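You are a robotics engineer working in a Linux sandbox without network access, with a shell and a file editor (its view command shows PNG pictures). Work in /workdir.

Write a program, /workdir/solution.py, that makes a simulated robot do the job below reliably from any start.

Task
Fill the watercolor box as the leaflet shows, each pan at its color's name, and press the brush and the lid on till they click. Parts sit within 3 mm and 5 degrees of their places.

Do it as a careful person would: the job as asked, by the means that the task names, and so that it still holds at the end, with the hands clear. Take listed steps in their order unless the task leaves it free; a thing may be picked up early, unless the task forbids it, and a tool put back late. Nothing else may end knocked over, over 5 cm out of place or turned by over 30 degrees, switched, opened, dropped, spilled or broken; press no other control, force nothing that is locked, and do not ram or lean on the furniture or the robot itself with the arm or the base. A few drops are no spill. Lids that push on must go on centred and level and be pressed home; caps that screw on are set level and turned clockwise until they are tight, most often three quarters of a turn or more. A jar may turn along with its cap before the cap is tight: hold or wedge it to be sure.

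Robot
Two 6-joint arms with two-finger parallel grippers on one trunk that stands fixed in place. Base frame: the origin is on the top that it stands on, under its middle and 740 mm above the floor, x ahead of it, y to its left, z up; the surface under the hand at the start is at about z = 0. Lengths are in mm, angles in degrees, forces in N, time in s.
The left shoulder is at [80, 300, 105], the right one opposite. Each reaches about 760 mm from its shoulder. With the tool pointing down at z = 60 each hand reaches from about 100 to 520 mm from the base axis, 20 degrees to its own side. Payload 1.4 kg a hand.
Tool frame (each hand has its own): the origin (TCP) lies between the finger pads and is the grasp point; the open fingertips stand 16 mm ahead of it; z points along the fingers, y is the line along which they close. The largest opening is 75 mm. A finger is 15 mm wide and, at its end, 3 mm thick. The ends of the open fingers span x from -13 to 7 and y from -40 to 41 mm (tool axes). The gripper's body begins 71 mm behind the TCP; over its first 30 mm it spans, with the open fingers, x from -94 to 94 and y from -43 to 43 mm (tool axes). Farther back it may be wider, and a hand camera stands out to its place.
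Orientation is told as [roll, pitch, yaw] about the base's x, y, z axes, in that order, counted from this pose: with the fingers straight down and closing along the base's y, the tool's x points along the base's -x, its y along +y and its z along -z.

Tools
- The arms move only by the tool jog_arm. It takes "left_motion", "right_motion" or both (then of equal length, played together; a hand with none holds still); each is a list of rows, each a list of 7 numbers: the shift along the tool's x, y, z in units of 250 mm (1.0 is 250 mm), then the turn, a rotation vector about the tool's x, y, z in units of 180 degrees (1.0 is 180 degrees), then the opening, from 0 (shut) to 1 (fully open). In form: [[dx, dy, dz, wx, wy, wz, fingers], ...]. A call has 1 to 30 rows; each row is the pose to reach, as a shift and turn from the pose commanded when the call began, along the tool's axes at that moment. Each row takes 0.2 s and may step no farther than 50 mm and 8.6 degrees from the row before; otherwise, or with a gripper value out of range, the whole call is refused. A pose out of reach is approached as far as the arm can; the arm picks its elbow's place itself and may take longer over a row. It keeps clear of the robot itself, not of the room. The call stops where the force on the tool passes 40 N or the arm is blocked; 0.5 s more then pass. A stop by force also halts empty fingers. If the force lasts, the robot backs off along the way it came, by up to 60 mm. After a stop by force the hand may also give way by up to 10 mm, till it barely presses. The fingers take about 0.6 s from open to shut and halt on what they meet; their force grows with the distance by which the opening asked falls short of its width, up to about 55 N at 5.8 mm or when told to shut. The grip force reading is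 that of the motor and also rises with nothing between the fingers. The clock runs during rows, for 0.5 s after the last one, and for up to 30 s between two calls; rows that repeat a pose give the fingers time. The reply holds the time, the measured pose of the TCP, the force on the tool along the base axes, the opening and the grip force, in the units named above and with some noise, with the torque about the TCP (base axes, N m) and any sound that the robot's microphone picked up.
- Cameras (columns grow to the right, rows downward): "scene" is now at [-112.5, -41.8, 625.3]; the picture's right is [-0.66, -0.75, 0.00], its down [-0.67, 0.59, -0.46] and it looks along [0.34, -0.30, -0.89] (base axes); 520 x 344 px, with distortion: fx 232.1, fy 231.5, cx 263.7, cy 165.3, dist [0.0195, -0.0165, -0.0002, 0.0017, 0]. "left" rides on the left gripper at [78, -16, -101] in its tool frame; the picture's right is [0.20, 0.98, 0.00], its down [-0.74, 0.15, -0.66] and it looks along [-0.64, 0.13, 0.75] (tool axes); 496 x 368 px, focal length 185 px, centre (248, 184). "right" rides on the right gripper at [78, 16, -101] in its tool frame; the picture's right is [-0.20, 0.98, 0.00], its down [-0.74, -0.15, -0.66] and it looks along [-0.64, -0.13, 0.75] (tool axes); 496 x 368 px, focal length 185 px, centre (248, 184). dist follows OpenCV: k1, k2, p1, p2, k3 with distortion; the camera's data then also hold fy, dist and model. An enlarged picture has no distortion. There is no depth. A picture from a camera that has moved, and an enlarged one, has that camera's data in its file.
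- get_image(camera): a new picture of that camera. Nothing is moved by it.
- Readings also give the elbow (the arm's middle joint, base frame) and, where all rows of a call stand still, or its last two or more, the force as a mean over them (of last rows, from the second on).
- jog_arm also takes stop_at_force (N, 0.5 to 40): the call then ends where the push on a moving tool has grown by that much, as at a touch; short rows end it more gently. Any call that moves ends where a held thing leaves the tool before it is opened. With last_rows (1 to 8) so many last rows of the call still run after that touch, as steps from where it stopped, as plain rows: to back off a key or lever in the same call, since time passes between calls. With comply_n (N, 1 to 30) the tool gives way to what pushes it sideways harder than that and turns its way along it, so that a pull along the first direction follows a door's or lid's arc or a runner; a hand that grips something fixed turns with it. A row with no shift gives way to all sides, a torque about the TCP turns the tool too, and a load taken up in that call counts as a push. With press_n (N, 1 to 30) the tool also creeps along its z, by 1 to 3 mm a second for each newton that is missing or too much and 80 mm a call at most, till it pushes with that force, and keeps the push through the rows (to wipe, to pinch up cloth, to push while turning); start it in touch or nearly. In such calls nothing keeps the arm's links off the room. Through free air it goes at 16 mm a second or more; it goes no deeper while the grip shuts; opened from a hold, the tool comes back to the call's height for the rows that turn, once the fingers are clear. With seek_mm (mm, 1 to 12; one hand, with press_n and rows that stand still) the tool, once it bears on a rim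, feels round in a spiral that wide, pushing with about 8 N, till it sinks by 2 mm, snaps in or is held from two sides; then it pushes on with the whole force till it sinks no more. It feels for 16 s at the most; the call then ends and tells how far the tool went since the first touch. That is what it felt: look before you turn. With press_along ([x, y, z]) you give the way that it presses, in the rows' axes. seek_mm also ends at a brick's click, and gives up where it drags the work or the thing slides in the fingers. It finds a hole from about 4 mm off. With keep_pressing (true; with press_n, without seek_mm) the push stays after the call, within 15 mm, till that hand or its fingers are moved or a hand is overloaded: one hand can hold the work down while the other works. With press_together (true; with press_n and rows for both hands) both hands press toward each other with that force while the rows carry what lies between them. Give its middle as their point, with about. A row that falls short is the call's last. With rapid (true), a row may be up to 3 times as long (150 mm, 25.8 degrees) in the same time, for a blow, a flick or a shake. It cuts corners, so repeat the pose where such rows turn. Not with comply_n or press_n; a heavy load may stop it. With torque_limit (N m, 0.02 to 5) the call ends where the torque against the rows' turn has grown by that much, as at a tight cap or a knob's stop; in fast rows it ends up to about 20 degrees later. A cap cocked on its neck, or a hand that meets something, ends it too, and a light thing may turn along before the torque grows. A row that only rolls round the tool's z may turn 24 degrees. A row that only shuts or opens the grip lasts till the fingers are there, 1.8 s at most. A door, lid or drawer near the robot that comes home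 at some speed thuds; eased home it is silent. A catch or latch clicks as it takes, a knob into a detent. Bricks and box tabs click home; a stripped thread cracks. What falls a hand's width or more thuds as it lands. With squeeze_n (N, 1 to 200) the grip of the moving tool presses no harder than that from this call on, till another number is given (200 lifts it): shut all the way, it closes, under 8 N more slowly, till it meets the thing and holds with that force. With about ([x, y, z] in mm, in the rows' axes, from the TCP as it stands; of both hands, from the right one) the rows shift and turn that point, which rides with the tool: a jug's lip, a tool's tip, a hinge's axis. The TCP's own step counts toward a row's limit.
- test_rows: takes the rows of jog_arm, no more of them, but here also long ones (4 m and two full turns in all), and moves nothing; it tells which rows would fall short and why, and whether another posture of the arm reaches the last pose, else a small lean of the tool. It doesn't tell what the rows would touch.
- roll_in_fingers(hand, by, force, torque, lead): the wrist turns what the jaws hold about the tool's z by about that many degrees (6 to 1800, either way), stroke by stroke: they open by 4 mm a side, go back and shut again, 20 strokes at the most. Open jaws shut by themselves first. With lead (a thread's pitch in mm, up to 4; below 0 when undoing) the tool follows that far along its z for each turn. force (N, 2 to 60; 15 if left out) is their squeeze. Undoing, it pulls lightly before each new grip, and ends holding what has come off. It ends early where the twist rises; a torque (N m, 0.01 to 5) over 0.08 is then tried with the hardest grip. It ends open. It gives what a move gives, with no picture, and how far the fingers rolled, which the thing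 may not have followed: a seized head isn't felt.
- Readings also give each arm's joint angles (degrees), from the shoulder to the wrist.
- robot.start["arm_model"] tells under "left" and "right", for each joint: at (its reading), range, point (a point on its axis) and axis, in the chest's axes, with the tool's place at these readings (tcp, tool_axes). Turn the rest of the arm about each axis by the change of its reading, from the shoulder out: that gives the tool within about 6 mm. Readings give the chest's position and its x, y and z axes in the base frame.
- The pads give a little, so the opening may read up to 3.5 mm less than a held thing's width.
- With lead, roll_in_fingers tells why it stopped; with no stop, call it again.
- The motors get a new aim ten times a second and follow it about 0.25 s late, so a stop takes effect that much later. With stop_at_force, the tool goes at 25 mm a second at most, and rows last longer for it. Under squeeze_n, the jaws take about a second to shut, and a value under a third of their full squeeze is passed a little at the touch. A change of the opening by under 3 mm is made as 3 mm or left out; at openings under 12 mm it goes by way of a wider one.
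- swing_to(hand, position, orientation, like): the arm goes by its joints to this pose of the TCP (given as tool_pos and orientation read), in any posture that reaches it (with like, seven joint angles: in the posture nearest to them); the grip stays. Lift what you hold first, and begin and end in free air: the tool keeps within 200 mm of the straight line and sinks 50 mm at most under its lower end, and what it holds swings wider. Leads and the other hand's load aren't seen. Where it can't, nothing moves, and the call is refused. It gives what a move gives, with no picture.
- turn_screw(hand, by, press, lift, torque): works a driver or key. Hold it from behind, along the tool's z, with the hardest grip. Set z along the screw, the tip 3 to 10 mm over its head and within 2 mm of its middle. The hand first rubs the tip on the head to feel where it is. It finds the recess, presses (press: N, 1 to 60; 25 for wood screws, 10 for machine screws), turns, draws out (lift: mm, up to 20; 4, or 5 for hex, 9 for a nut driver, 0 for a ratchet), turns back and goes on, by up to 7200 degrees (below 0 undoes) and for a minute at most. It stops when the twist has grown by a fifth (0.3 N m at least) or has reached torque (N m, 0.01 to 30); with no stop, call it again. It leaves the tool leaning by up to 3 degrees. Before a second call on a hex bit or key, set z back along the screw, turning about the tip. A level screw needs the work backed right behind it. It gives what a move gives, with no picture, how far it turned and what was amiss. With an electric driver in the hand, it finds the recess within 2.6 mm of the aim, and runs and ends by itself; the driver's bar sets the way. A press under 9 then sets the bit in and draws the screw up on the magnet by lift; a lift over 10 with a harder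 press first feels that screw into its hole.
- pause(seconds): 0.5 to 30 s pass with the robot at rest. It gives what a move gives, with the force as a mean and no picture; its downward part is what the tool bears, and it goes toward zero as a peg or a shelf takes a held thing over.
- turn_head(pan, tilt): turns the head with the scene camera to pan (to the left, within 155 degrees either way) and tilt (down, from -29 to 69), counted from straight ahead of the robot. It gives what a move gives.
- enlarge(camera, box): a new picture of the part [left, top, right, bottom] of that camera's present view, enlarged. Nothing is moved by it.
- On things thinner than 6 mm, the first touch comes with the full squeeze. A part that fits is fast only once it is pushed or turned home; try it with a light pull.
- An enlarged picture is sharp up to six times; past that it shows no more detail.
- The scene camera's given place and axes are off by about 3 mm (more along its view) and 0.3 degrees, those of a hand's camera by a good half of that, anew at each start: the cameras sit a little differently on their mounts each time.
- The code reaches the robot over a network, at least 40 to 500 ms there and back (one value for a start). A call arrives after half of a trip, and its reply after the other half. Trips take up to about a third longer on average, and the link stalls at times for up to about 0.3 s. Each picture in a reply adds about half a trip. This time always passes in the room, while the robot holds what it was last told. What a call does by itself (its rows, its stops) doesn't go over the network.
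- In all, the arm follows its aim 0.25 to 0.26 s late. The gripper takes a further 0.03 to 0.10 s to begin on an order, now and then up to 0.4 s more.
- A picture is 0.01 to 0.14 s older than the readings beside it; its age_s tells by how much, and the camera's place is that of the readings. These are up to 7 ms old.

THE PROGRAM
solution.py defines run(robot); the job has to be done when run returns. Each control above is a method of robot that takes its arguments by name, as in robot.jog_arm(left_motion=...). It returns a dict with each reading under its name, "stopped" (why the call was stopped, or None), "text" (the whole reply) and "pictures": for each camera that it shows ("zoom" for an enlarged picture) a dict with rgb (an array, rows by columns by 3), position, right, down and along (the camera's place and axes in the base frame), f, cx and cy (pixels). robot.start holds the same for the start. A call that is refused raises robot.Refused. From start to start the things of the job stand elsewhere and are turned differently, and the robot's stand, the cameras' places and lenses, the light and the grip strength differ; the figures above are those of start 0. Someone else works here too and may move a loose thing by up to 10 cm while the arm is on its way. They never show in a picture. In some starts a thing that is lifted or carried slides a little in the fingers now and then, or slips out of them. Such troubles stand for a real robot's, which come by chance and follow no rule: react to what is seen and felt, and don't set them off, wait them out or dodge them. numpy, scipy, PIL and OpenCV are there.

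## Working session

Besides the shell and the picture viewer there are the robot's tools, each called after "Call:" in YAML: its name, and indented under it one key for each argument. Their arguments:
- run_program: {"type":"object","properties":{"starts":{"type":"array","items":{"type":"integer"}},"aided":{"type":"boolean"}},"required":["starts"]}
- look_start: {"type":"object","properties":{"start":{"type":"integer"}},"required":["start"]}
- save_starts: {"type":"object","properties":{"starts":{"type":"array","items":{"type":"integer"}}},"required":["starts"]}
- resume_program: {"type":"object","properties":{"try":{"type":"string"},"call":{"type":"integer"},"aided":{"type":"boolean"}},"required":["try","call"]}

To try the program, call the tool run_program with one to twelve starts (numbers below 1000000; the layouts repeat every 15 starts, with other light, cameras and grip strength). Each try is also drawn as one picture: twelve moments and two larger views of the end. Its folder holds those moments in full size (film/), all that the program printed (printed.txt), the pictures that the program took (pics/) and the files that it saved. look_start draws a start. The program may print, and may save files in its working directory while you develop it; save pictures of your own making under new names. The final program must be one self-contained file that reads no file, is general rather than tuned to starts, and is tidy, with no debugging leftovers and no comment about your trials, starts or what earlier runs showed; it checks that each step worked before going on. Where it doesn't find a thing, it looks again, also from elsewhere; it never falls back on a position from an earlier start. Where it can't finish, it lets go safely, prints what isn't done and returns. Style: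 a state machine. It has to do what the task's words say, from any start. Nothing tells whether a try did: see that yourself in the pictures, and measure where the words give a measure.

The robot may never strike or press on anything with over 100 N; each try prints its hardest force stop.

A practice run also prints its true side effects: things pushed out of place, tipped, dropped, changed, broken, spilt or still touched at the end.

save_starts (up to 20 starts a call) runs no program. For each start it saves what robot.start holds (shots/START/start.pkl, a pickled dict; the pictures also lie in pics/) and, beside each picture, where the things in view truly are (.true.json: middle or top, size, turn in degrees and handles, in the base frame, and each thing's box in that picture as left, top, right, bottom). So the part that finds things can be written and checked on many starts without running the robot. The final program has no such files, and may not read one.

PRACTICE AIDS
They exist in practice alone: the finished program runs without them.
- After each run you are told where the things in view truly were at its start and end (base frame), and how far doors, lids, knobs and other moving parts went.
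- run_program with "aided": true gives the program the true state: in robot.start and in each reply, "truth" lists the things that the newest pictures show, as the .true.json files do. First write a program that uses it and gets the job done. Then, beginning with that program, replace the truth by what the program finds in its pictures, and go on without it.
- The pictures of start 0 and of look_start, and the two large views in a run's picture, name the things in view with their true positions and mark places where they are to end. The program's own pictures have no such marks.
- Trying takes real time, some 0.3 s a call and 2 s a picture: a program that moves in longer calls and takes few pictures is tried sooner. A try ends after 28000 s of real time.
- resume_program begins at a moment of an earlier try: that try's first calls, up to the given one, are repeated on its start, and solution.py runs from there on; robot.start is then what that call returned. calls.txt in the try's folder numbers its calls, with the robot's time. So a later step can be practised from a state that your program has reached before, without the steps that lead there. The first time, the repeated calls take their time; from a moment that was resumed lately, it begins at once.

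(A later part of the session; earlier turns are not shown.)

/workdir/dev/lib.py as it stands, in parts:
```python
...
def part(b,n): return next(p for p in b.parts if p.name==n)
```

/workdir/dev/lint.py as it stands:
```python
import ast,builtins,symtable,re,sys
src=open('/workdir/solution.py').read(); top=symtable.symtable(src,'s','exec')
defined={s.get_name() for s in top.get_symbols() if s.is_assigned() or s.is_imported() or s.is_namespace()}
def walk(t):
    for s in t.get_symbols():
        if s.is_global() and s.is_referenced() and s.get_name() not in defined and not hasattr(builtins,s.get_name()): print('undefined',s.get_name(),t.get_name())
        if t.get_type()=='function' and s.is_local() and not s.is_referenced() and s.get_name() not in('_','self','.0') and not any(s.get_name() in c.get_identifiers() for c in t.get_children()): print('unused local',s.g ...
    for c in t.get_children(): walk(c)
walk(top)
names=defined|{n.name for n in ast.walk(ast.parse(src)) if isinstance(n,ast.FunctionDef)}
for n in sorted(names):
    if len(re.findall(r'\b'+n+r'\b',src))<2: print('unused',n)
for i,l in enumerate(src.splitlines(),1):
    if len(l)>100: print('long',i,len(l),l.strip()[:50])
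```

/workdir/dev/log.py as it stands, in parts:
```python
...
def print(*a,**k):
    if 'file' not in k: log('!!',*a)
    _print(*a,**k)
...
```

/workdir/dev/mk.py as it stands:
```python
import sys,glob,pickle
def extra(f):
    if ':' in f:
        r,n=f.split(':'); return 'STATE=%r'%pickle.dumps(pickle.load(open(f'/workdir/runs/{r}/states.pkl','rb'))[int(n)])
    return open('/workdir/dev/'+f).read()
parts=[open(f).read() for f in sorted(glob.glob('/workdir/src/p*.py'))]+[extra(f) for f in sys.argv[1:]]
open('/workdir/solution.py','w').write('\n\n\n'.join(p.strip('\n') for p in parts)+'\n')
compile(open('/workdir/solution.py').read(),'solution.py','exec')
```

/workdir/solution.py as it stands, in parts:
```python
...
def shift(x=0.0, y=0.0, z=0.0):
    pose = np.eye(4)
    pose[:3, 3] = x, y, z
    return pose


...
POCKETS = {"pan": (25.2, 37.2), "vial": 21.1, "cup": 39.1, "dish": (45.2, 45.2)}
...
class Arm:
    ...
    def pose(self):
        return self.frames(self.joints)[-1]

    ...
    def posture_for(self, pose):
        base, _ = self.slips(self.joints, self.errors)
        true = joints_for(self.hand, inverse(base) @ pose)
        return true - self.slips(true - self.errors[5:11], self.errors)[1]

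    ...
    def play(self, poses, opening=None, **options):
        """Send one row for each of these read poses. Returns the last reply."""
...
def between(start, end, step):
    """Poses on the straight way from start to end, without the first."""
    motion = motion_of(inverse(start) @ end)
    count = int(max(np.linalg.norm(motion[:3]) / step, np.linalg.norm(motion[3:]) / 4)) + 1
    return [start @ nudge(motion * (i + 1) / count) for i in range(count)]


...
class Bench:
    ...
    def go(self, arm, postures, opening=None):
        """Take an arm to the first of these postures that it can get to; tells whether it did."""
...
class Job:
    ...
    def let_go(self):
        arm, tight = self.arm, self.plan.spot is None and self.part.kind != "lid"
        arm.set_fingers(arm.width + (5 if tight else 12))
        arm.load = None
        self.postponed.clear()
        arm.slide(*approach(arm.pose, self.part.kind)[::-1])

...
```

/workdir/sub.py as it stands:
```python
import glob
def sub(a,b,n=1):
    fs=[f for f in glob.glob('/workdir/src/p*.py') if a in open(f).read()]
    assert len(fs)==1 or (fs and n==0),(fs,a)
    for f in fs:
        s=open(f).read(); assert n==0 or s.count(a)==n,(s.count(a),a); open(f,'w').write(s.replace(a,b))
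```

View /workdir/pics/a.png

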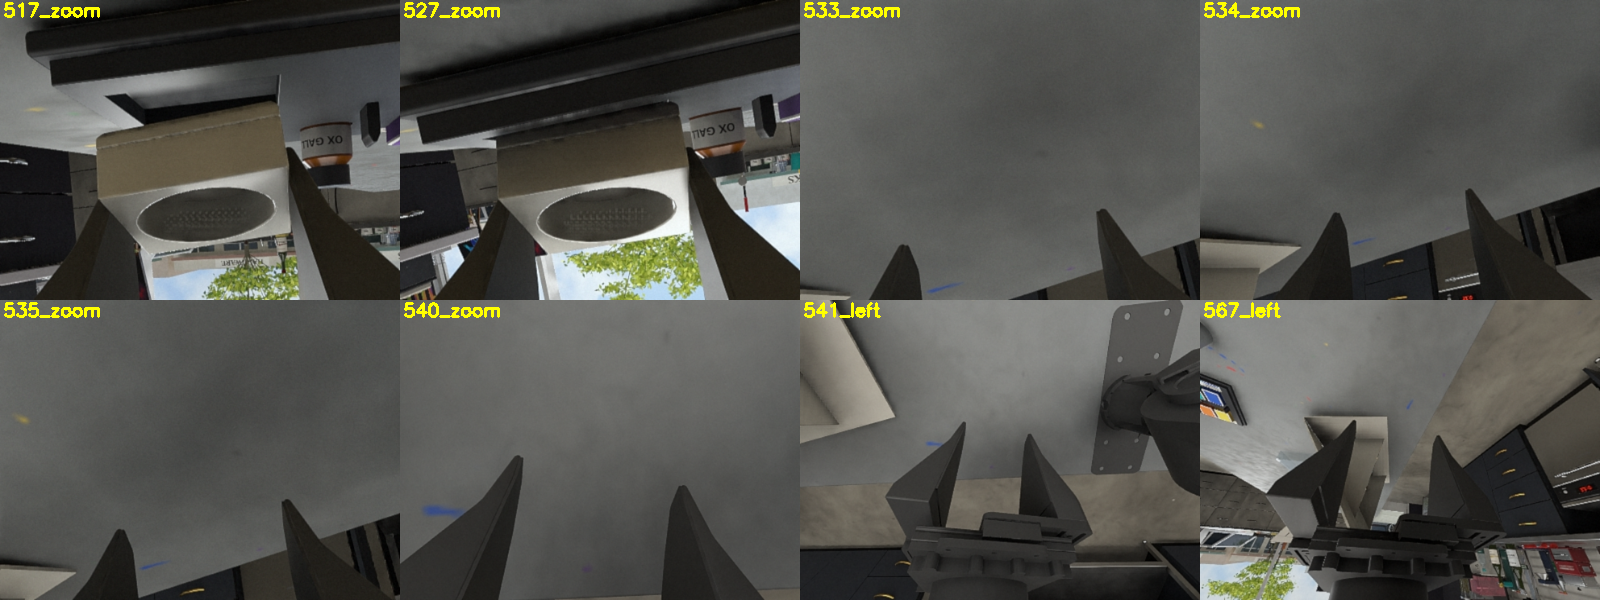

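```bash
cd /workdir/runs/054_start130; sed -n 476,500p calls.txt | cut -c1-120 | tr '\n' ';'; echo; for k in 517_zoom 526_right 527_zoom 533_zoom 534_zoom 535_zoom 540_zoom 541_left; do echo $k $(cut -c1-140 pics/$k.json); done; grep -n "def play" -A28 /workdir/src/p5_arm.py
```

```text
476 517.1 s get_image;477 517.6 s enlarge;478 518.4 s jog_arm;479 519.4 s jog_arm;480 519.5 s get_image;481 520.1 s enlarge;482 521.0 s jog_arm;483 521.0 s get_image;484 522.3 s jog_arm;485 522.4 s get_image;486 523.7 s jog_arm;487 523.8 s get_image;488 527.9 s jog_arm;489 527.9 s get_image;490 528.5 s enlarge;491 530.3 s jog_arm;492 533.7 s jog_arm;493 534.6 s jog_arm;494 536.0 s jog_arm;495 540.0 s jog_arm;496 540.0 s enlarge;497 540.2 s enlarge;498 540.4 s enlarge;499 552.2 s jog_arm;500 554.1 s jog_arm;
517_zoom {"position": [197.7, -194.1, 47.5], "right": [0.4351, 0.8999, 0.0288], "down": [-0.0694, 0.0016, 0.9975], "along": [0.8977, -0.436, 0.0632],
526_right {"position": [206.5, -196.4, 23.9], "right": [0.4179, 0.8982, 0.1364], "down": [-0.2059, -0.0525, 0.9772], "along": [0.8848, -0.4365, 0.163]
527_zoom {"position": [206.5, -196.4, 23.9], "right": [0.4179, 0.8982, 0.1363], "down": [-0.2058, -0.0525, 0.9772], "along": [0.8848, -0.4365, 0.163]
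533_zoom {"position": [129.6, 118.7, 115.5], "right": [-0.8194, 0.5701, 0.059], "down": [0.22, 0.2178, 0.9509], "along": [0.5293, 0.7922, -0.3039], "
534_zoom {"position": [129.5, 118.8, 115.6], "right": [-0.8193, 0.5703, 0.0589], "down": [0.2197, 0.2173, 0.951], "along": [0.5297, 0.7921, -0.3034],
535_zoom {"position": [129.5, 118.8, 115.6], "right": [-0.8192, 0.5704, 0.0588], "down": [0.2196, 0.2173, 0.9511], "along": [0.5298, 0.7921, -0.3033]
540_zoom {"position": [218.8, 279.3, 206.1], "right": [-0.9967, 0.0774, -0.0262], "down": [0.0648, 0.9438, 0.324], "along": [0.0498, 0.3212, -0.9457]
541_left {"position": [218.8, 279.3, 206.1], "right": [-0.9967, 0.0774, -0.0258], "down": [0.0649, 0.9438, 0.3239], "along": [0.0495, 0.3211, -0.9458
142:    def play(self, poses, opening=None, **options):
143-        """Send one row for each of these read poses. Returns the last reply."""
144-        self.opening = self.opening if opening is None else float(np.clip(opening, 0, OPENING))
145-        start = self.read_pose
146-        for first in range(0, len(poses), 20):
147-            rows = [[*(motion_of(inverse(start) @ pose) / ROW_UNITS).tolist(),
148-                     self.opening / OPENING] for pose in poses[first:first + 20]]
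149-            reply = self.robot.jog_arm(**{self.hand + "_motion": rows}, **options)
150-            self.note(reply)
151-            if reply["stopped"]:
152-                break
153-            start = poses[first + len(rows) - 1]
154-        return reply
155-
156-    def follow(self, postures, opening=None):
157-        reply = self.play(tool_pose(self.hand, postures), opening)
158-        if reply["stopped"]:
159-            raise Trouble(f"the {self.hand} arm was stopped: {reply['stopped']}")
160-
161-    def postures_for(self, poses):
162-        postures = self.posture_for(np.array(poses))
163-        if joint_room(postures).min() < -1:
164-            raise Trouble(f"the {self.hand} arm does not reach there")
165-        return postures
166-
167-    def trace(self, poses, opening=None):
168-        """Go through these poses, one for each row."""
169-        return self.play(tool_pose(self.hand, self.postures_for(poses)), opening)
170-
```

```bash
cd /workdir; PYTHONPATH=. python3 - <<'E'
from sub import sub
sub('''        self.bench.go(arm, [arm.posture_for(shift(z=50) @ taken)])
        down = shift(z=min(taken[2, 3] - arm.pose[2, 3], 0)) @ arm.read_pose
        arm.play(between(arm.read_pose, down, 5), stop_at_force=25)
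        self.let_go()
''','''        back = self.bench.go(arm, [arm.posture_for(shift(z=50) @ taken)])
        down = shift(z=min(taken[2, 3] - arm.pose[2, 3], 0)) @ arm.read_pose
        arm.play(between(arm.read_pose, down, 5), stop_at_force=25)
        if not back:
            part.pose, part.rough = arm.load_pose, part.kind in POCKETS
        self.let_go()
''')
E
cd dev; python3 mk.py; python3 lint.py | grep -v "unused local"; awk 'length>100' ../solution.py; diff ../solution.py ../solution_053_clean.txt; grep -n "def load_pose" -B1 -A3 ../solution.py
```

```text
unused __getattr__
2460c2460
<         back = self.bench.go(arm, [arm.posture_for(shift(z=50) @ taken)])
---
>         self.bench.go(arm, [arm.posture_for(shift(z=50) @ taken)])
2463,2464d2462
<         if not back:
<             part.pose, part.rough = arm.load_pose, part.kind in POCKETS
1111-    @property
1112:    def load_pose(self):
1113-        return self.pose @ self.held
1114-
1115-    def balls(self, joints=None):
```

Call:
run_program:
  starts: [130,132,133,134,135,136,137,138,139,140,141]
  aided: false

```text
start 130: the program ran to its end; ended at 718 s after 604 calls; force stops 0; side effects: none; picture: runs/055_start130/film.png
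truly, at the start (base frame, mm): watercolor tray middle [457.0, -87.0, 14.0], turned -108.0 degrees; yellow paint pan middle [191.0, -163.0, 7.0], turned -118.0 degrees; orange paint pan middle [185.0, -268.0, 7.0], turned 166.0 degrees; red paint pan middle [67.0, 121.0, 7.0], turned 161.0 degrees; pink paint pan middle [79.0, -27.0, 7.0], turned -107.0 degrees; purple paint pan middle [53.0, -152.0, 7.0], turned -33.0 degrees; blue paint pan middle [301.0, 85.0, 7.0], turned -42.0 degrees; teal paint pan middle [243.0, 144.0, 7.0], turned 31.0 degrees; green paint pan middle [207.0, -6.0, 7.0], turned -3.0 degrees; brown paint pan middle [279.0, -102.0, 7.0], turned -76.0 degrees; black paint pan middle [122.0, 114.0, 7.0], turned -152.0 degrees; amber vial middle [358.0, 113.0, 15.0], turned -35.0 degrees; steel water cup middle [271.0, -18.0, 14.0], turned -121.0 degrees; square mixing dish middle [197.0, 232.0, 9.0], turned 154.0 degrees; clear lid middle [752.0, 42.0, 30.0], turned 7.0 degrees; leaflet middle [588.0, 252.0, 143.0], turned 10.0 degrees
truly, at the end (base frame, mm): watercolor tray middle [247.0, -14.0, 14.0], turned -111.0 degrees; yellow paint pan middle [312.0, 70.0, 15.0], turned -111.0 degrees; orange paint pan middle [302.0, 43.0, 15.0], turned 69.0 degrees; red paint pan middle [292.0, 16.0, 15.0], turned -111.0 degrees; pink paint pan middle [281.0, -11.0, 15.0], turned 69.0 degrees; purple paint pan middle [271.0, -38.0, 15.0], turned -111.0 degrees; blue paint pan middle [254.0, 92.0, 15.0], turned -111.0 degrees; teal paint pan middle [244.0, 65.0, 15.0], turned -111.0 degrees; green paint pan middle [233.0, 38.0, 15.0], turned 69.0 degrees; brown paint pan middle [223.0, 11.0, 15.0], turned -111.0 degrees; black paint pan middle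 [213.0, -16.0, 15.0], turned -111.0 degrees; amber vial middle [261.0, -75.0, 23.0], turned -85.0 degrees; steel water cup middle [241.0, -117.0, 22.0], turned 24.0 degrees; square mixing dish middle [185.0, -93.0, 17.0], turned 70.0 degrees; travel brush middle [260.0, 20.0, 23.0], turned -111.0 degrees; clear lid middle [247.0, -14.0, 38.0], turned 69.0 degrees
The box is filled and closed.

start 132: the program ran to its end; ended at 534 s after 482 calls; force stops 0; side effects: none; picture: runs/055_start132/film.png
truly, at the start (base frame, mm): watercolor tray middle [274.0, -252.0, 14.0], turned -93.0 degrees; yellow paint pan middle [249.0, 75.0, 7.0], turned -119.0 degrees; orange paint pan middle [89.0, 44.0, 7.0], turned 13.0 degrees; red paint pan middle [344.0, 92.0, 7.0], turned -77.0 degrees; pink paint pan middle [210.0, 210.0, 7.0], turned 99.0 degrees; purple paint pan middle [196.0, 117.0, 7.0], turned -15.0 degrees; blue paint pan middle [443.0, -91.0, 7.0], turned -7.0 degrees; teal paint pan middle [282.0, -71.0, 7.0], turned -155.0 degrees; green paint pan middle [369.0, -58.0, 7.0], turned -48.0 degrees; brown paint pan middle [152.0, 8.0, 7.0], turned 172.0 degrees; black paint pan middle [301.0, 10.0, 7.0], turned 116.0 degrees; amber vial middle [456.0, -342.0, 15.0], turned -127.0 degrees; steel water cup middle [411.0, -183.0, 14.0], turned 24.0 degrees; square mixing dish middle [443.0, 195.0, 9.0], turned -9.0 degrees; travel brush middle [388.0, -330.0, 17.0], turned -90.0 degrees; clear lid middle [261.0, -568.0, 30.0], turned 177.0 degrees
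truly, at the end (base frame, mm): watercolor tray middle [274.0, -252.0, 14.0], turned -93.0 degrees; yellow paint pan middle [310.0, -152.0, 15.0], turned -93.0 degrees; orange paint pan middle [309.0, -181.0, 15.0], turned -93.0 degrees; red paint pan middle [308.0, -209.0, 15.0], turned -93.0 degrees; pink paint pan middle [306.0, -238.0, 15.0], turned -93.0 degrees; purple paint pan middle [305.0, -268.0, 15.0], turned -93.0 degrees; blue paint pan middle [249.0, -149.0, 15.0], turned 87.0 degrees; teal paint pan middle [246.0, -177.0, 15.0], turned -93.0 degrees; green paint pan middle [245.0, -206.0, 15.0], turned 87.0 degrees; brown paint pan middle [244.0, -235.0, 15.0], turned 87.0 degrees; black paint pan middle [242.0, -264.0, 15.0], turned 88.0 degrees; amber vial middle [306.0, -306.0, 23.0], turned -24.0 degrees; steel water cup middle [299.0, -352.0, 22.0], turned 96.0 degrees; square mixing dish middle [240.0, -346.0, 17.0], turned -93.0 degrees; travel brush middle [276.0, -216.0, 23.0], turned -93.0 degrees; clear lid middle [274.0, -252.0, 38.0], turned -93.0 degrees
brown: it is not where it was
The box is filled and closed.

start 133: the program ran to its end; ended at 629 s after 422 calls; force stops 0; side effects: none; picture: runs/055_start133/film.png
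truly, at the start (base frame, mm): watercolor tray middle [223.0, -343.0, 14.0], turned 99.0 degrees; yellow paint pan middle [285.0, -143.0, 7.0], turned -101.0 degrees; orange paint pan middle [123.0, 8.0, 7.0], turned 72.0 degrees; red paint pan middle [380.0, 98.0, 7.0], turned -22.0 degrees; pink paint pan middle [389.0, 33.0, 7.0], turned 15.0 degrees; purple paint pan middle [270.0, 25.0, 7.0], turned 6.0 degrees; blue paint pan middle [362.0, -78.0, 7.0], turned -109.0 degrees; teal paint pan middle [405.0, -212.0, 7.0], turned 32.0 degrees; green paint pan middle [293.0, -72.0, 7.0], turned 80.0 degrees; brown paint pan middle [218.0, -71.0, 7.0], turned -53.0 degrees; black paint pan middle [435.0, -128.0, 7.0], turned 59.0 degrees; amber vial middle [571.0, -21.0, 15.0], turned 174.0 degrees; steel water cup middle [141.0, -82.0, 14.0], turned -33.0 degrees; square mixing dish middle [514.0, -54.0, 9.0], turned 27.0 degrees; travel brush middle [384.0, -419.0, 17.0], turned -118.0 degrees; clear lid middle [331.0, -677.0, 30.0], turned 178.0 degrees
truly, at the end (base frame, mm): watercolor tray middle [223.0, -343.0, 14.0], turned 99.0 degrees; yellow paint pan middle [207.0, -448.0, 15.0], turned 99.0 degrees; orange paint pan middle [203.0, -419.0, 15.0], turned 99.0 degrees; red paint pan middle [199.0, -391.0, 15.0], turned -81.0 degrees; pink paint pan middle [194.0, -362.0, 15.0], turned 99.0 degrees; purple paint pan middle [190.0, -333.0, 15.0], turned -81.0 degrees; blue paint pan middle [269.0, -439.0, 15.0], turned 99.0 degrees; teal paint pan middle [264.0, -410.0, 15.0], turned 99.0 degrees; green paint pan middle [260.0, -381.0, 15.0], turned -81.0 degrees; brown paint pan middle [256.0, -353.0, 15.0], turned -81.0 degrees; black paint pan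 middle [252.0, -324.0, 15.0], turned -81.0 degrees; amber vial middle [180.0, -295.0, 23.0], turned 78.0 degrees; steel water cup middle [177.0, -249.0, 22.0], turned -54.0 degrees; square mixing dish middle [238.0, -243.0, 17.0], turned -81.0 degrees; travel brush middle [228.0, -378.0, 23.0], turned 99.0 degrees; clear lid middle [223.0, -343.0, 38.0], turned 98.0 degrees
The box is filled and closed.

start 134: the program ran to its end; ended at 430 s after 425 calls; force stops 0; side effects: none; picture: runs/055_start134/film.png
truly, at the start (base frame, mm): watercolor tray middle [276.0, -325.0, 14.0], turned -97.0 degrees; yellow paint pan middle [244.0, -25.0, 7.0], turned 89.0 degrees; orange paint pan middle [147.0, -43.0, 7.0], turned 152.0 degrees; red paint pan middle [409.0, 19.0, 7.0], turned 0.0 degrees; pink paint pan middle [357.0, 34.0, 7.0], turned -94.0 degrees; purple paint pan middle [226.0, 53.0, 7.0], turned 133.0 degrees; blue paint pan middle [405.0, -215.0, 7.0], turned 176.0 degrees; teal paint pan middle [306.0, -49.0, 7.0], turned -87.0 degrees; green paint pan middle [297.0, -141.0, 7.0], turned -97.0 degrees; brown paint pan middle [214.0, -144.0, 7.0], turned -172.0 degrees; black paint pan middle [437.0, -122.0, 7.0], turned -104.0 degrees; amber vial middle [440.0, -441.0, 15.0], turned 124.0 degrees; steel water cup middle [128.0, -163.0, 14.0], turned -53.0 degrees; square mixing dish middle [441.0, -52.0, 9.0], turned 68.0 degrees; travel brush middle [406.0, -336.0, 17.0], turned -81.0 degrees; clear lid middle [301.0, -596.0, 30.0], turned -169.0 degrees
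truly, at the end (base frame, mm): watercolor tray middle [276.0, -325.0, 14.0], turned -97.0 degrees; yellow paint pan middle [319.0, -228.0, 15.0], turned -97.0 degrees; orange paint pan middle [315.0, -257.0, 15.0], turned 83.0 degrees; red paint pan middle [312.0, -286.0, 15.0], turned -97.0 degrees; pink paint pan middle [308.0, -314.0, 15.0], turned -97.0 degrees; purple paint pan middle [305.0, -343.0, 15.0], turned 83.0 degrees; blue paint pan middle [258.0, -220.0, 15.0], turned 83.0 degrees; teal paint pan middle [254.0, -249.0, 15.0], turned -97.0 degrees; green paint pan middle [250.0, -278.0, 15.0], turned -97.0 degrees; brown paint pan middle [247.0, -307.0, 15.0], turned 83.0 degrees; black paint pan middle [243.0, -335.0, 15.0], turned -97.0 degrees; amber vial middle [303.0, -382.0, 23.0], turned 57.0 degrees; steel water cup middle [294.0, -427.0, 22.0], turned -15.0 degrees; square mixing dish middle [234.0, -416.0, 17.0], turned -7.0 degrees; travel brush middle [280.0, -289.0, 23.0], turned -97.0 degrees; clear lid middle [276.0, -325.0, 38.0], turned 82.0 degrees
The box is filled and closed.

start 135: the program ran to its end; ended at 470 s after 433 calls; force stops 0; side effects: none; picture: runs/055_start135/film.png
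truly, at the start (base frame, mm): watercolor tray middle [293.0, -309.0, 14.0], turned -90.0 degrees; yellow paint pan middle [185.0, 10.0, 7.0], turned -116.0 degrees; orange paint pan middle [109.0, -27.0, 7.0], turned -58.0 degrees; red paint pan middle [260.0, -6.0, 7.0], turned 47.0 degrees; pink paint pan middle [267.0, 71.0, 7.0], turned 133.0 degrees; purple paint pan middle [109.0, 43.0, 7.0], turned 160.0 degrees; blue paint pan middle [439.0, -116.0, 7.0], turned -81.0 degrees; teal paint pan middle [318.0, -84.0, 7.0], turned -160.0 degrees; green paint pan middle [189.0, -204.0, 7.0], turned 171.0 degrees; brown paint pan middle [224.0, -95.0, 7.0], turned 74.0 degrees; black paint pan middle [372.0, -134.0, 7.0], turned -128.0 degrees; amber vial middle [147.0, -271.0, 15.0], turned 74.0 degrees; steel water cup middle [432.0, -270.0, 14.0], turned -76.0 degrees; square mixing dish middle [419.0, 50.0, 9.0], turned -57.0 degrees; travel brush middle [430.0, -419.0, 17.0], turned -75.0 degrees; clear lid middle [208.0, -689.0, 30.0], turned 37.0 degrees
truly, at the end (base frame, mm): watercolor tray middle [293.0, -309.0, 14.0], turned -90.0 degrees; yellow paint pan middle [323.0, -207.0, 15.0], turned 90.0 degrees; orange paint pan middle [323.0, -235.0, 15.0], turned -90.0 degrees; red paint pan middle [323.0, -264.0, 15.0], turned 91.0 degrees; pink paint pan middle [323.0, -293.0, 15.0], turned 90.0 degrees; purple paint pan middle [324.0, -322.0, 15.0], turned -90.0 degrees; blue paint pan middle [262.0, -206.0, 15.0], turned 90.0 degrees; teal paint pan middle [261.0, -235.0, 15.0], turned 90.0 degrees; green paint pan middle [261.0, -265.0, 15.0], turned -90.0 degrees; brown paint pan middle [261.0, -294.0, 15.0], turned -90.0 degrees; black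 paint pan middle [261.0, -323.0, 15.0], turned -90.0 degrees; amber vial middle [328.0, -362.0, 23.0], turned 134.0 degrees; steel water cup middle [324.0, -407.0, 22.0], turned -106.0 degrees; square mixing dish middle [263.0, -404.0, 17.0], turned -90.0 degrees; travel brush middle [293.0, -273.0, 23.0], turned -90.0 degrees; clear lid middle [293.0, -309.0, 38.0], turned 90.0 degrees
The box is filled and closed.

start 136: the program ran to its end; ended at 873 s after 575 calls; force stops 0; side effects: none; picture: runs/055_start136/film.png
truly, at the start (base frame, mm): watercolor tray middle [533.0, 147.0, 14.0], turned -15.0 degrees; yellow paint pan middle [248.0, 9.0, 7.0], turned 32.0 degrees; orange paint pan middle [467.0, -32.0, 7.0], turned 101.0 degrees; red paint pan middle [98.0, 9.0, 7.0], turned 53.0 degrees; pink paint pan middle [295.0, -72.0, 7.0], turned -159.0 degrees; purple paint pan middle [327.0, -157.0, 7.0], turned 27.0 degrees; blue paint pan middle [213.0, 189.0, 7.0], turned 10.0 degrees; teal paint pan middle [263.0, 118.0, 7.0], turned 28.0 degrees; green paint pan middle [298.0, 66.0, 7.0], turned -28.0 degrees; brown paint pan middle [368.0, 61.0, 7.0], turned 154.0 degrees; black paint pan middle [135.0, 199.0, 7.0], turned -26.0 degrees; amber vial middle [526.0, 386.0, 15.0], turned 61.0 degrees; steel water cup middle [292.0, 225.0, 14.0], turned -165.0 degrees; square mixing dish middle [109.0, 130.0, 9.0], turned -3.0 degrees; travel brush middle [385.0, 310.0, 17.0], turned 68.0 degrees; clear lid middle [697.0, 395.0, 30.0], turned 143.0 degrees
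truly, at the end (base frame, mm): watercolor tray middle [235.0, -14.0, 14.0], turned -6.0 degrees; yellow paint pan middle [137.0, 27.0, 15.0], turned -6.0 degrees; orange paint pan middle [166.0, 24.0, 15.0], turned 174.0 degrees; red paint pan middle [195.0, 22.0, 15.0], turned -7.0 degrees; pink paint pan middle [224.0, 18.0, 15.0], turned 174.0 degrees; purple paint pan middle [252.0, 16.0, 15.0], turned -6.0 degrees; blue paint pan middle [131.0, -35.0, 15.0], turned -6.0 degrees; teal paint pan middle [160.0, -38.0, 15.0], turned 174.0 degrees; green paint pan middle [189.0, -40.0, 15.0], turned 174.0 degrees; brown paint pan middle [218.0, -43.0, 15.0], turned -6.0 degrees; black paint pan middle [246.0, -46.0, 15.0], turned -6.0 degrees; amber vial middle [292.0, 16.0, 23.0], turned -168.0 degrees; steel water cup middle [337.0, 7.0, 22.0], turned -141.0 degrees; square mixing dish middle [327.0, -54.0, 17.0], turned 84.0 degrees; travel brush middle [199.0, -10.0, 23.0], turned -6.0 degrees; clear lid middle [235.0, -14.0, 38.0], turned 174.0 degrees
black: it is not where it was
The box is filled and closed.

start 137: the program ran to its end; ended at 612 s after 507 calls; force stops 0; side effects: none; picture: runs/055_start137/film.png
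truly, at the start (base frame, mm): watercolor tray middle [485.0, -132.0, 14.0], turned -109.0 degrees; yellow paint pan middle [235.0, -24.0, 7.0], turned -7.0 degrees; orange paint pan middle [328.0, -46.0, 7.0], turned 171.0 degrees; red paint pan middle [123.0, -8.0, 7.0], turned -13.0 degrees; pink paint pan middle [208.0, 88.0, 7.0], turned 2.0 degrees; purple paint pan middle [89.0, -90.0, 7.0], turned -86.0 degrees; blue paint pan middle [436.0, 77.0, 7.0], turned -9.0 degrees; teal paint pan middle [338.0, 113.0, 7.0], turned -14.0 degrees; green paint pan middle [338.0, 41.0, 7.0], turned -179.0 degrees; brown paint pan middle [282.0, -152.0, 7.0], turned -16.0 degrees; black paint pan middle [183.0, -22.0, 7.0], turned -10.0 degrees; amber vial middle [199.0, 209.0, 15.0], turned -163.0 degrees; steel water cup middle [435.0, 134.0, 14.0], turned 83.0 degrees; square mixing dish middle [250.0, 278.0, 9.0], turned 98.0 degrees; travel brush middle [566.0, 114.0, 17.0], turned 23.0 degrees; clear lid middle [796.0, -121.0, 30.0], turned 50.0 degrees
truly, at the end (base frame, mm): watercolor tray middle [239.0, -7.0, 14.0], turned -112.0 degrees; yellow paint pan middle [306.0, 76.0, 15.0], turned 68.0 degrees; orange paint pan middle [295.0, 49.0, 15.0], turned 68.0 degrees; red paint pan middle [284.0, 22.0, 15.0], turned 68.0 degrees; pink paint pan middle [274.0, -5.0, 15.0], turned -112.0 degrees; purple paint pan middle [263.0, -32.0, 15.0], turned -112.0 degrees; blue paint pan middle [248.0, 99.0, 15.0], turned 68.0 degrees; teal paint pan middle [238.0, 72.0, 15.0], turned -112.0 degrees; green paint pan middle [226.0, 45.0, 15.0], turned -112.0 degrees; brown paint pan middle [216.0, 18.0, 15.0], turned -112.0 degrees; black paint pan middle [205.0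, -9.0, 15.0], turned -112.0 degrees; amber vial middle [252.0, -69.0, 23.0], turned 132.0 degrees; steel water cup middle [232.0, -110.0, 22.0], turned 36.0 degrees; square mixing dish middle [176.0, -85.0, 17.0], turned -21.0 degrees; travel brush middle [252.0, 26.0, 23.0], turned -112.0 degrees; clear lid middle [239.0, -7.0, 38.0], turned 68.0 degrees
The box is filled and closed.

start 138: the program ran to its end; ended at 478 s after 459 calls; force stops 0; side effects: none; picture: runs/055_start138/film.png
truly, at the start (base frame, mm): watercolor tray middle [239.0, -251.0, 14.0], turned -84.0 degrees; yellow paint pan middle [277.0, 25.0, 7.0], turned -158.0 degrees; orange paint pan middle [199.0, -62.0, 7.0], turned 176.0 degrees; red paint pan middle [385.0, 115.0, 7.0], turned 82.0 degrees; pink paint pan middle [109.0, 100.0, 7.0], turned -164.0 degrees; purple paint pan middle [171.0, 134.0, 7.0], turned -14.0 degrees; blue paint pan middle [435.0, -63.0, 7.0], turned -100.0 degrees; teal paint pan middle [336.0, -9.0, 7.0], turned -88.0 degrees; green paint pan middle [267.0, -58.0, 7.0], turned -100.0 degrees; brown paint pan middle [38.0, -114.0, 7.0], turned 83.0 degrees; black paint pan middle [420.0, 2.0, 7.0], turned 151.0 degrees; amber vial middle [92.0, -52.0, 15.0], turned -75.0 degrees; steel water cup middle [414.0, -133.0, 14.0], turned 164.0 degrees; square mixing dish middle [483.0, 35.0, 9.0], turned 108.0 degrees; travel brush middle [404.0, -401.0, 17.0], turned -84.0 degrees; clear lid middle [253.0, -592.0, 30.0], turned 90.0 degrees
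truly, at the end (base frame, mm): watercolor tray middle [239.0, -251.0, 14.0], turned -84.0 degrees; yellow paint pan middle [258.0, -146.0, 15.0], turned 96.0 degrees; orange paint pan middle [262.0, -175.0, 15.0], turned 97.0 degrees; red paint pan middle [265.0, -203.0, 15.0], turned 97.0 degrees; pink paint pan middle [268.0, -233.0, 15.0], turned 96.0 degrees; purple paint pan middle [272.0, -261.0, 15.0], turned 96.0 degrees; blue paint pan middle [197.0, -153.0, 15.0], turned -84.0 degrees; teal paint pan middle [200.0, -182.0, 15.0], turned -83.0 degrees; green paint pan middle [203.0, -211.0, 15.0], turned -83.0 degrees; brown paint pan middle [206.0, -240.0, 15.0], turned -83.0 degrees; black paint pan middle [209.0, -268.0, 15.0], turned 97.0 degrees; amber vial middle [280.0, -300.0, 23.0], turned -68.0 degrees; steel water cup middle [281.0, -345.0, 22.0], turned 141.0 degrees; square mixing dish middle [220.0, -350.0, 17.0], turned 7.0 degrees; travel brush middle [235.0, -215.0, 23.0], turned -83.0 degrees; clear lid middle [239.0, -251.0, 38.0], turned -84.0 degrees
brown: it is not where it was
The box is filled and closed.

start 139: the program ran to its end; ended at 654 s after 450 calls; force stops 0; side effects: none; picture: runs/055_start139/film.png
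truly, at the start (base frame, mm): watercolor tray middle [503.0, -43.0, 14.0], turned 3.0 degrees; yellow paint pan middle [261.0, 21.0, 7.0], turned 17.0 degrees; orange paint pan middle [255.0, -67.0, 7.0], turned -18.0 degrees; red paint pan middle [92.0, 121.0, 7.0], turned -107.0 degrees; pink paint pan middle [166.0, 50.0, 7.0], turned 99.0 degrees; purple paint pan middle [213.0, -175.0, 7.0], turned 117.0 degrees; blue paint pan middle [377.0, 112.0, 7.0], turned -41.0 degrees; teal paint pan middle [298.0, 92.0, 7.0], turned 89.0 degrees; green paint pan middle [321.0, -53.0, 7.0], turned -34.0 degrees; brown paint pan middle [334.0, -215.0, 7.0], turned -112.0 degrees; black paint pan middle [316.0, 41.0, 7.0], turned -18.0 degrees; amber vial middle [285.0, 137.0, 15.0], turned 15.0 degrees; steel water cup middle [420.0, -163.0, 14.0], turned -75.0 degrees; square mixing dish middle [105.0, -48.0, 9.0], turned 77.0 degrees; travel brush middle [605.0, 118.0, 17.0], turned -29.0 degrees; clear lid middle [785.0, -20.0, 30.0], turned 83.0 degrees
truly, at the end (base frame, mm): watercolor tray middle [307.0, -53.0, 14.0], turned 4.0 degrees; yellow paint pan middle [203.0, -29.0, 15.0], turned 4.0 degrees; orange paint pan middle [232.0, -27.0, 15.0], turned 4.0 degrees; red paint pan middle [261.0, -25.0, 15.0], turned -176.0 degrees; pink paint pan middle [291.0, -22.0, 15.0], turned 4.0 degrees; purple paint pan middle [319.0, -20.0, 15.0], turned -176.0 degrees; blue paint pan middle [208.0, -90.0, 15.0], turned 4.0 degrees; teal paint pan middle [236.0, -88.0, 15.0], turned 4.0 degrees; green paint pan middle [266.0, -87.0, 15.0], turned -176.0 degrees; brown paint pan middle [294.0, -84.0, 15.0], turned 4.0 degrees; black paint pan middle [324.0,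 -82.0, 15.0], turned -176.0 degrees; amber vial middle [358.0, -14.0, 23.0], turned -71.0 degrees; steel water cup middle [404.0, -15.0, 22.0], turned 155.0 degrees; square mixing dish middle [97.0, 14.0, 9.0], turned 77.0 degrees; travel brush middle [271.0, -55.0, 23.0], turned 4.0 degrees; clear lid middle [785.0, -20.0, 30.0], turned 83.0 degrees
Not done: dish, lid

start 140: the program ran to its end; ended at 550 s after 480 calls; force stops 0; side effects: none; picture: runs/055_start140/film.png
truly, at the start (base frame, mm): watercolor tray middle [211.0, 64.0, 14.0], turned -158.0 degrees; yellow paint pan middle [339.0, 223.0, 7.0], turned -7.0 degrees; orange paint pan middle [218.0, 371.0, 7.0], turned 156.0 degrees; red paint pan middle [308.0, 387.0, 7.0], turned 105.0 degrees; pink paint pan middle [261.0, 457.0, 7.0], turned 29.0 degrees; blue paint pan middle [316.0, 323.0, 7.0], turned -86.0 degrees; teal paint pan middle [423.0, 301.0, 7.0], turned 67.0 degrees; green paint pan middle [270.0, 261.0, 7.0], turned -51.0 degrees; brown paint pan middle [127.0, 225.0, 7.0], turned -71.0 degrees; black paint pan middle [413.0, 368.0, 7.0], turned -86.0 degrees; amber vial middle [468.0, 375.0, 15.0], turned 102.0 degrees; steel water cup middle [377.0, 487.0, 14.0], turned 119.0 degrees; square mixing dish middle [437.0, 168.0, 9.0], turned -157.0 degrees; travel brush middle [449.0, 35.0, 17.0], turned -92.0 degrees; clear lid middle [255.0, -251.0, 30.0], turned 86.0 degrees; wine can middle [510.0, -475.0, 48.0], turned 90.0 degrees
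truly, at the end (base frame, mm): watercolor tray middle [211.0, 64.0, 14.0], turned -158.0 degrees; yellow paint pan middle [317.0, 73.0, 15.0], turned -158.0 degrees; orange paint pan middle [290.0, 63.0, 15.0], turned 22.0 degrees; red paint pan middle [263.0, 51.0, 15.0], turned 22.0 degrees; pink paint pan middle [236.0, 40.0, 15.0], turned -158.0 degrees; purple paint pan middle [210.0, 29.0, 15.0], turned 22.0 degrees; blue paint pan middle [293.0, 131.0, 15.0], turned 22.0 degrees; teal paint pan middle [267.0, 119.0, 15.0], turned 22.0 degrees; green paint pan middle [239.0, 109.0, 15.0], turned 22.0 degrees; brown paint pan middle [213.0, 98.0, 15.0], turned -157.0 degrees; black paint pan middle [186.0, 88.0, 15.0], turned -158.0 degrees; amber vial middle [175.0, 11.0, 23.0], turned -72.0 degrees; steel water cup middle [131.0, -3.0, 22.0], turned 7.0 degrees; square mixing dish middle [111.0, 55.0, 17.0], turned -68.0 degrees; travel brush middle [244.0, 77.0, 23.0], turned -158.0 degrees; clear lid middle [211.0, 64.0, 38.0], turned 22.0 degrees
purple: the fingers did not get down beside it
The box is filled and closed.

start 141: the program ran to its end; ended at 782 s after 493 calls; force stops 1, the hardest at 40 N; side effects: none; picture: runs/055_start141/film.png
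truly, at the start (base frame, mm): watercolor tray middle [508.0, -145.0, 14.0], turned 74.0 degrees; yellow paint pan middle [254.0, 7.0, 7.0], turned -137.0 degrees; orange paint pan middle [243.0, -83.0, 7.0], turned -20.0 degrees; red paint pan middle [167.0, 90.0, 7.0], turned 95.0 degrees; pink paint pan middle [92.0, 24.0, 7.0], turned 81.0 degrees; purple paint pan middle [242.0, -137.0, 7.0], turned 76.0 degrees; blue paint pan middle [343.0, 133.0, 7.0], turned -59.0 degrees; teal paint pan middle [340.0, 66.0, 7.0], turned -6.0 degrees; green paint pan middle [346.0, -34.0, 7.0], turned -20.0 degrees; brown paint pan middle [317.0, -138.0, 7.0], turned -63.0 degrees; black paint pan middle [193.0, 17.0, 7.0], turned 10.0 degrees; amber vial middle [182.0, -144.0, 15.0], turned -66.0 degrees; steel water cup middle [409.0, 110.0, 14.0], turned -33.0 degrees; square mixing dish middle [239.0, 149.0, 9.0], turned 10.0 degrees; travel brush middle [534.0, 63.0, 17.0], turned 1.0 degrees; clear lid middle [785.0, -134.0, 30.0], turned -142.0 degrees
truly, at the end (base frame, mm): watercolor tray middle [239.0, -15.0, 14.0], turned 73.0 degrees; yellow paint pan middle [180.0, -103.0, 15.0], turned -107.0 degrees; orange paint pan middle [188.0, -76.0, 15.0], turned -107.0 degrees; red paint pan middle [196.0, -48.0, 15.0], turned -108.0 degrees; pink paint pan middle [206.0, -20.0, 15.0], turned 73.0 degrees; purple paint pan middle [214.0, 7.0, 15.0], turned 73.0 degrees; blue paint pan middle [239.0, -121.0, 15.0], turned 73.0 degrees; teal paint pan middle [248.0, -93.0, 15.0], turned -107.0 degrees; green paint pan middle [256.0, -66.0, 15.0], turned 73.0 degrees; brown paint pan middle [265.0, -38.0, 15.0], turned -107.0 degrees; black paint pan middle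 [273.0, -11.0, 15.0], turned 73.0 degrees; amber vial middle [222.0, 46.0, 23.0], turned 7.0 degrees; steel water cup middle [239.0, 89.0, 22.0], turned -67.0 degrees; square mixing dish middle [297.0, 68.0, 17.0], turned -107.0 degrees; travel brush middle [229.0, -49.0, 23.0], turned 72.0 degrees; clear lid middle [239.0, -15.0, 38.0], turned -107.0 degrees
The box is filled and closed.
```

```bash
cd /workdir; cmp solution.py runs/055_start141/solution.py && echo "same file as the last run"; cd dev; python3 - <<'E'
import numpy as np
R={
130:"247 -14 -111|312 70 15 -111|302 43 15 69|292 16 15 -111|281 -11 15 69|271 -38 15 -111|254 92 15 -111|244 65 15 -111|233 38 15 69|223 11 15 -111|213 -16 15 -111|261 -75 23 0|241 -117 22 0|185 -93 17 70|260 20 23 -111|247 -14 38 69",
132:"274 -252 -93|310 -152 15 -93|309 -181 15 -93|308 -209 15 -93|306 -238 15 -93|305 -268 15 -93|249 -149 15 87|246 -177 15 -93|245 -206 15 87|244 -235 15 87|242 -264 15 88|306 -306 23 0|299 -352 22 0|240 -346 17 -93|276 -216 23 -93|274 -252 38 -93",
133:"223 -343 99|207 -448 15 99|203 -419 15 99|199 -391 15 -81|194 -362 15 99|190 -333 15 -81|269 -439 15 99|264 -410 15 99|260 -381 15 -81|256 -353 15 -81|252 -324 15 -81|180 -295 23 0|177 -249 22 0|238 -243 17 -81|228 -378 23 99|223 -343 38 98",
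134:"276 -325 -97|319 -228 15 -97|315 -257 15 83|312 -286 15 -97|308 -314 15 -97|305 -343 15 83|258 -220 15 83|254 -249 15 -97|250 -278 15 -97|247 -307 15 83|243 -335 15 -97|303 -382 23 0|294 -427 22 0|234 -416 17 -7|280 -289 23 -97|276 -325 38 82",
135:"293 -309 -90|323 -207 15 90|323 -235 15 -90|323 -264 15 91|323 -293 15 90|324 -322 15 -90|262 -206 15 90|261 -235 15 90|261 -265 15 -90|261 -294 15 -90|261 -323 15 -90|328 -362 23 0|324 -407 22 0|263 -404 17 -90|293 -273 23 -90|293 -309 38 90",
136:"235 -14 -6|137 27 15 -6|166 24 15 174|195 22 15 -7|224 18 15 174|252 16 15 -6|131 -35 15 -6|160 -38 15 174|189 -40 15 174|218 -43 15 -6|246 -46 15 -6|292 16 23 0|337 7 22 0|327 -54 17 84|199 -10 23 -6|235 -14 38 174",
137:"239 -7 -112|306 76 15 68|295 49 15 68|284 22 15 68|274 -5 15 -112|263 -32 15 -112|248 99 15 68|238 72 15 -112|226 45 15 -112|216 18 15 -112|205 -9 15 -112|252 -69 23 0|232 -110 22 0|176 -85 17 -21|252 26 23 -112|239 -7 38 68",
138:"239 -251 -84|258 -146 15 96|262 -175 15 97|265 -203 15 97|268 -233 15 96|272 -261 15 96|197 -153 15 -84|200 -182 15 -83|203 -211 15 -83|206 -240 15 -83|209 -268 15 97|280 -300 23 0|281 -345 22 0|220 -350 17 7|235 -215 23 -83|239 -251 38 -84",
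140:"211 64 -158|317 73 15 -158|290 63 15 22|263 51 15 22|236 40 15 -158|210 29 15 22|293 131 15 22|267 119 15 22|239 109 15 22|213 98 15 -157|186 88 15 -158|175 11 23 0|131 -3 22 0|111 55 17 -68|244 77 23 -158|211 64 38 22",
141:"239 -15 73|180 -103 15 -107|188 -76 15 -107|196 -48 15 -108|206 -20 15 73|214 7 15 73|239 -121 15 73|248 -93 15 -107|256 -66 15 73|265 -38 15 -107|273 -11 15 73|222 46 23 0|239 89 22 0|297 68 17 -107|229 -49 23 72|239 -15 38 -107"}
S=[(-102+29*i,y,15,180) for y in(31,-31) for i in range(5)]+[(53,35,23,0),(99,31,22,0),(96,-30,17,90),(-36,0,22.5,360),(0,0,38,180)]
for s,t in R.items():
    v=[list(map(float,p.split())) for p in t.split('|')]; x,y,a=v[0]; c,n=np.cos(np.radians(a)),np.sin(np.radians(a)); d=[];e=[]
    for p,q in zip(v[1:],S):
        u=(c*(p[0]-x)+n*(p[1]-y),-n*(p[0]-x)+c*(p[1]-y),p[2]); d.append(np.linalg.norm(np.subtract(u,q[:3])))
        e.append(abs((p[3]-a+q[3]/2)%q[3]-q[3]/2) if q[3] else 0)
    print(s,'worst %.1f mm, %.0f deg'%(max(d),max(e)))
E
```

```text
same file as the last run
130 worst 1.1 mm, 1 deg
132 worst 1.0 mm, 1 deg
133 worst 1.5 mm, 1 deg
134 worst 1.3 mm, 1 deg
135 worst 1.4 mm, 1 deg
136 worst 1.2 mm, 1 deg
137 worst 1.4 mm, 1 deg
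138 worst 1.5 mm, 1 deg
140 worst 1.2 mm, 1 deg
141 worst 1.2 mm, 1 deg
```

View /workdir/runs/055_start139/film.png

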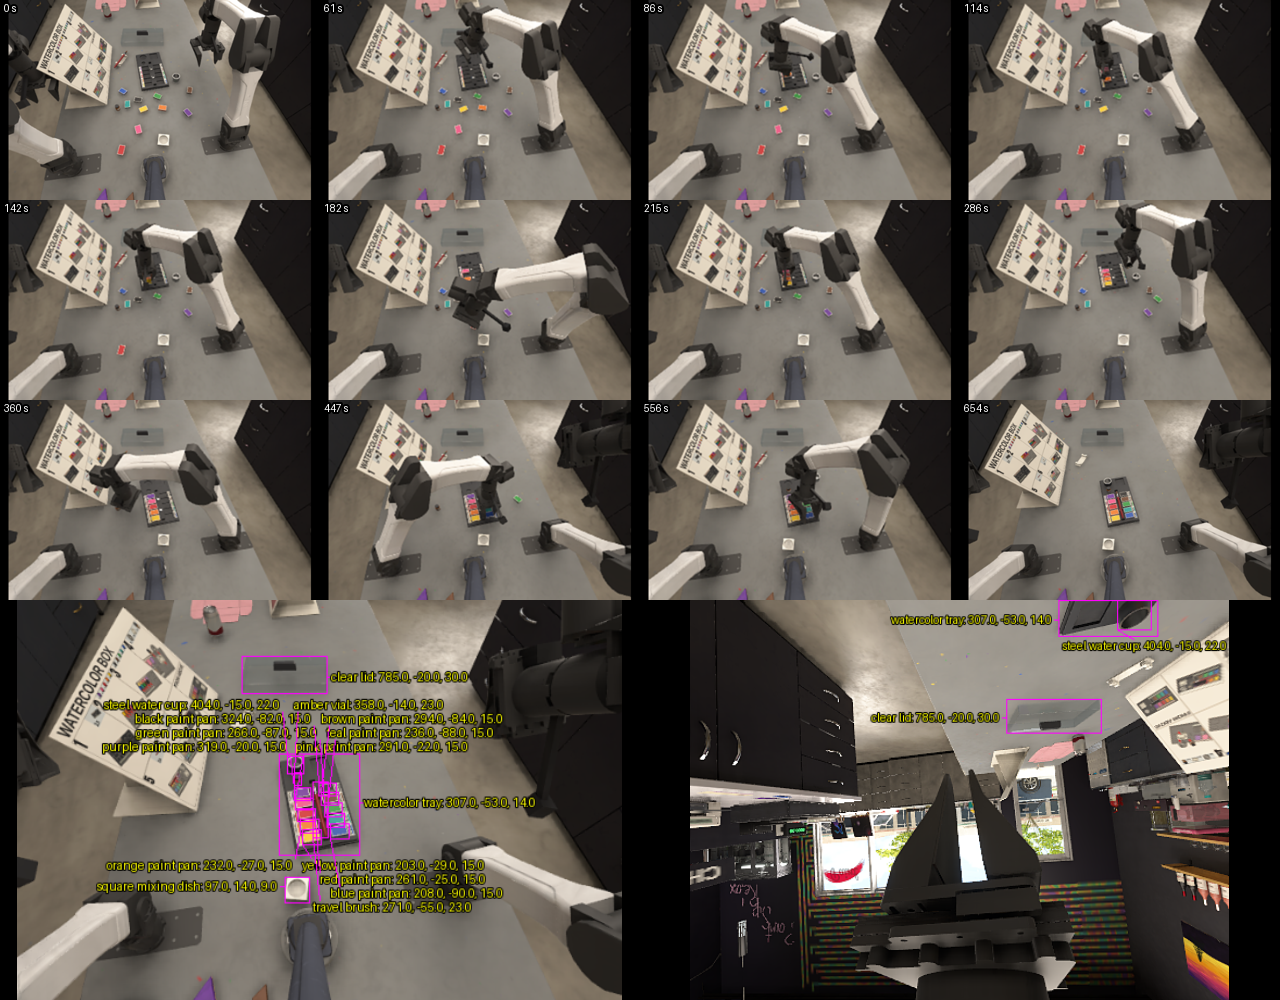

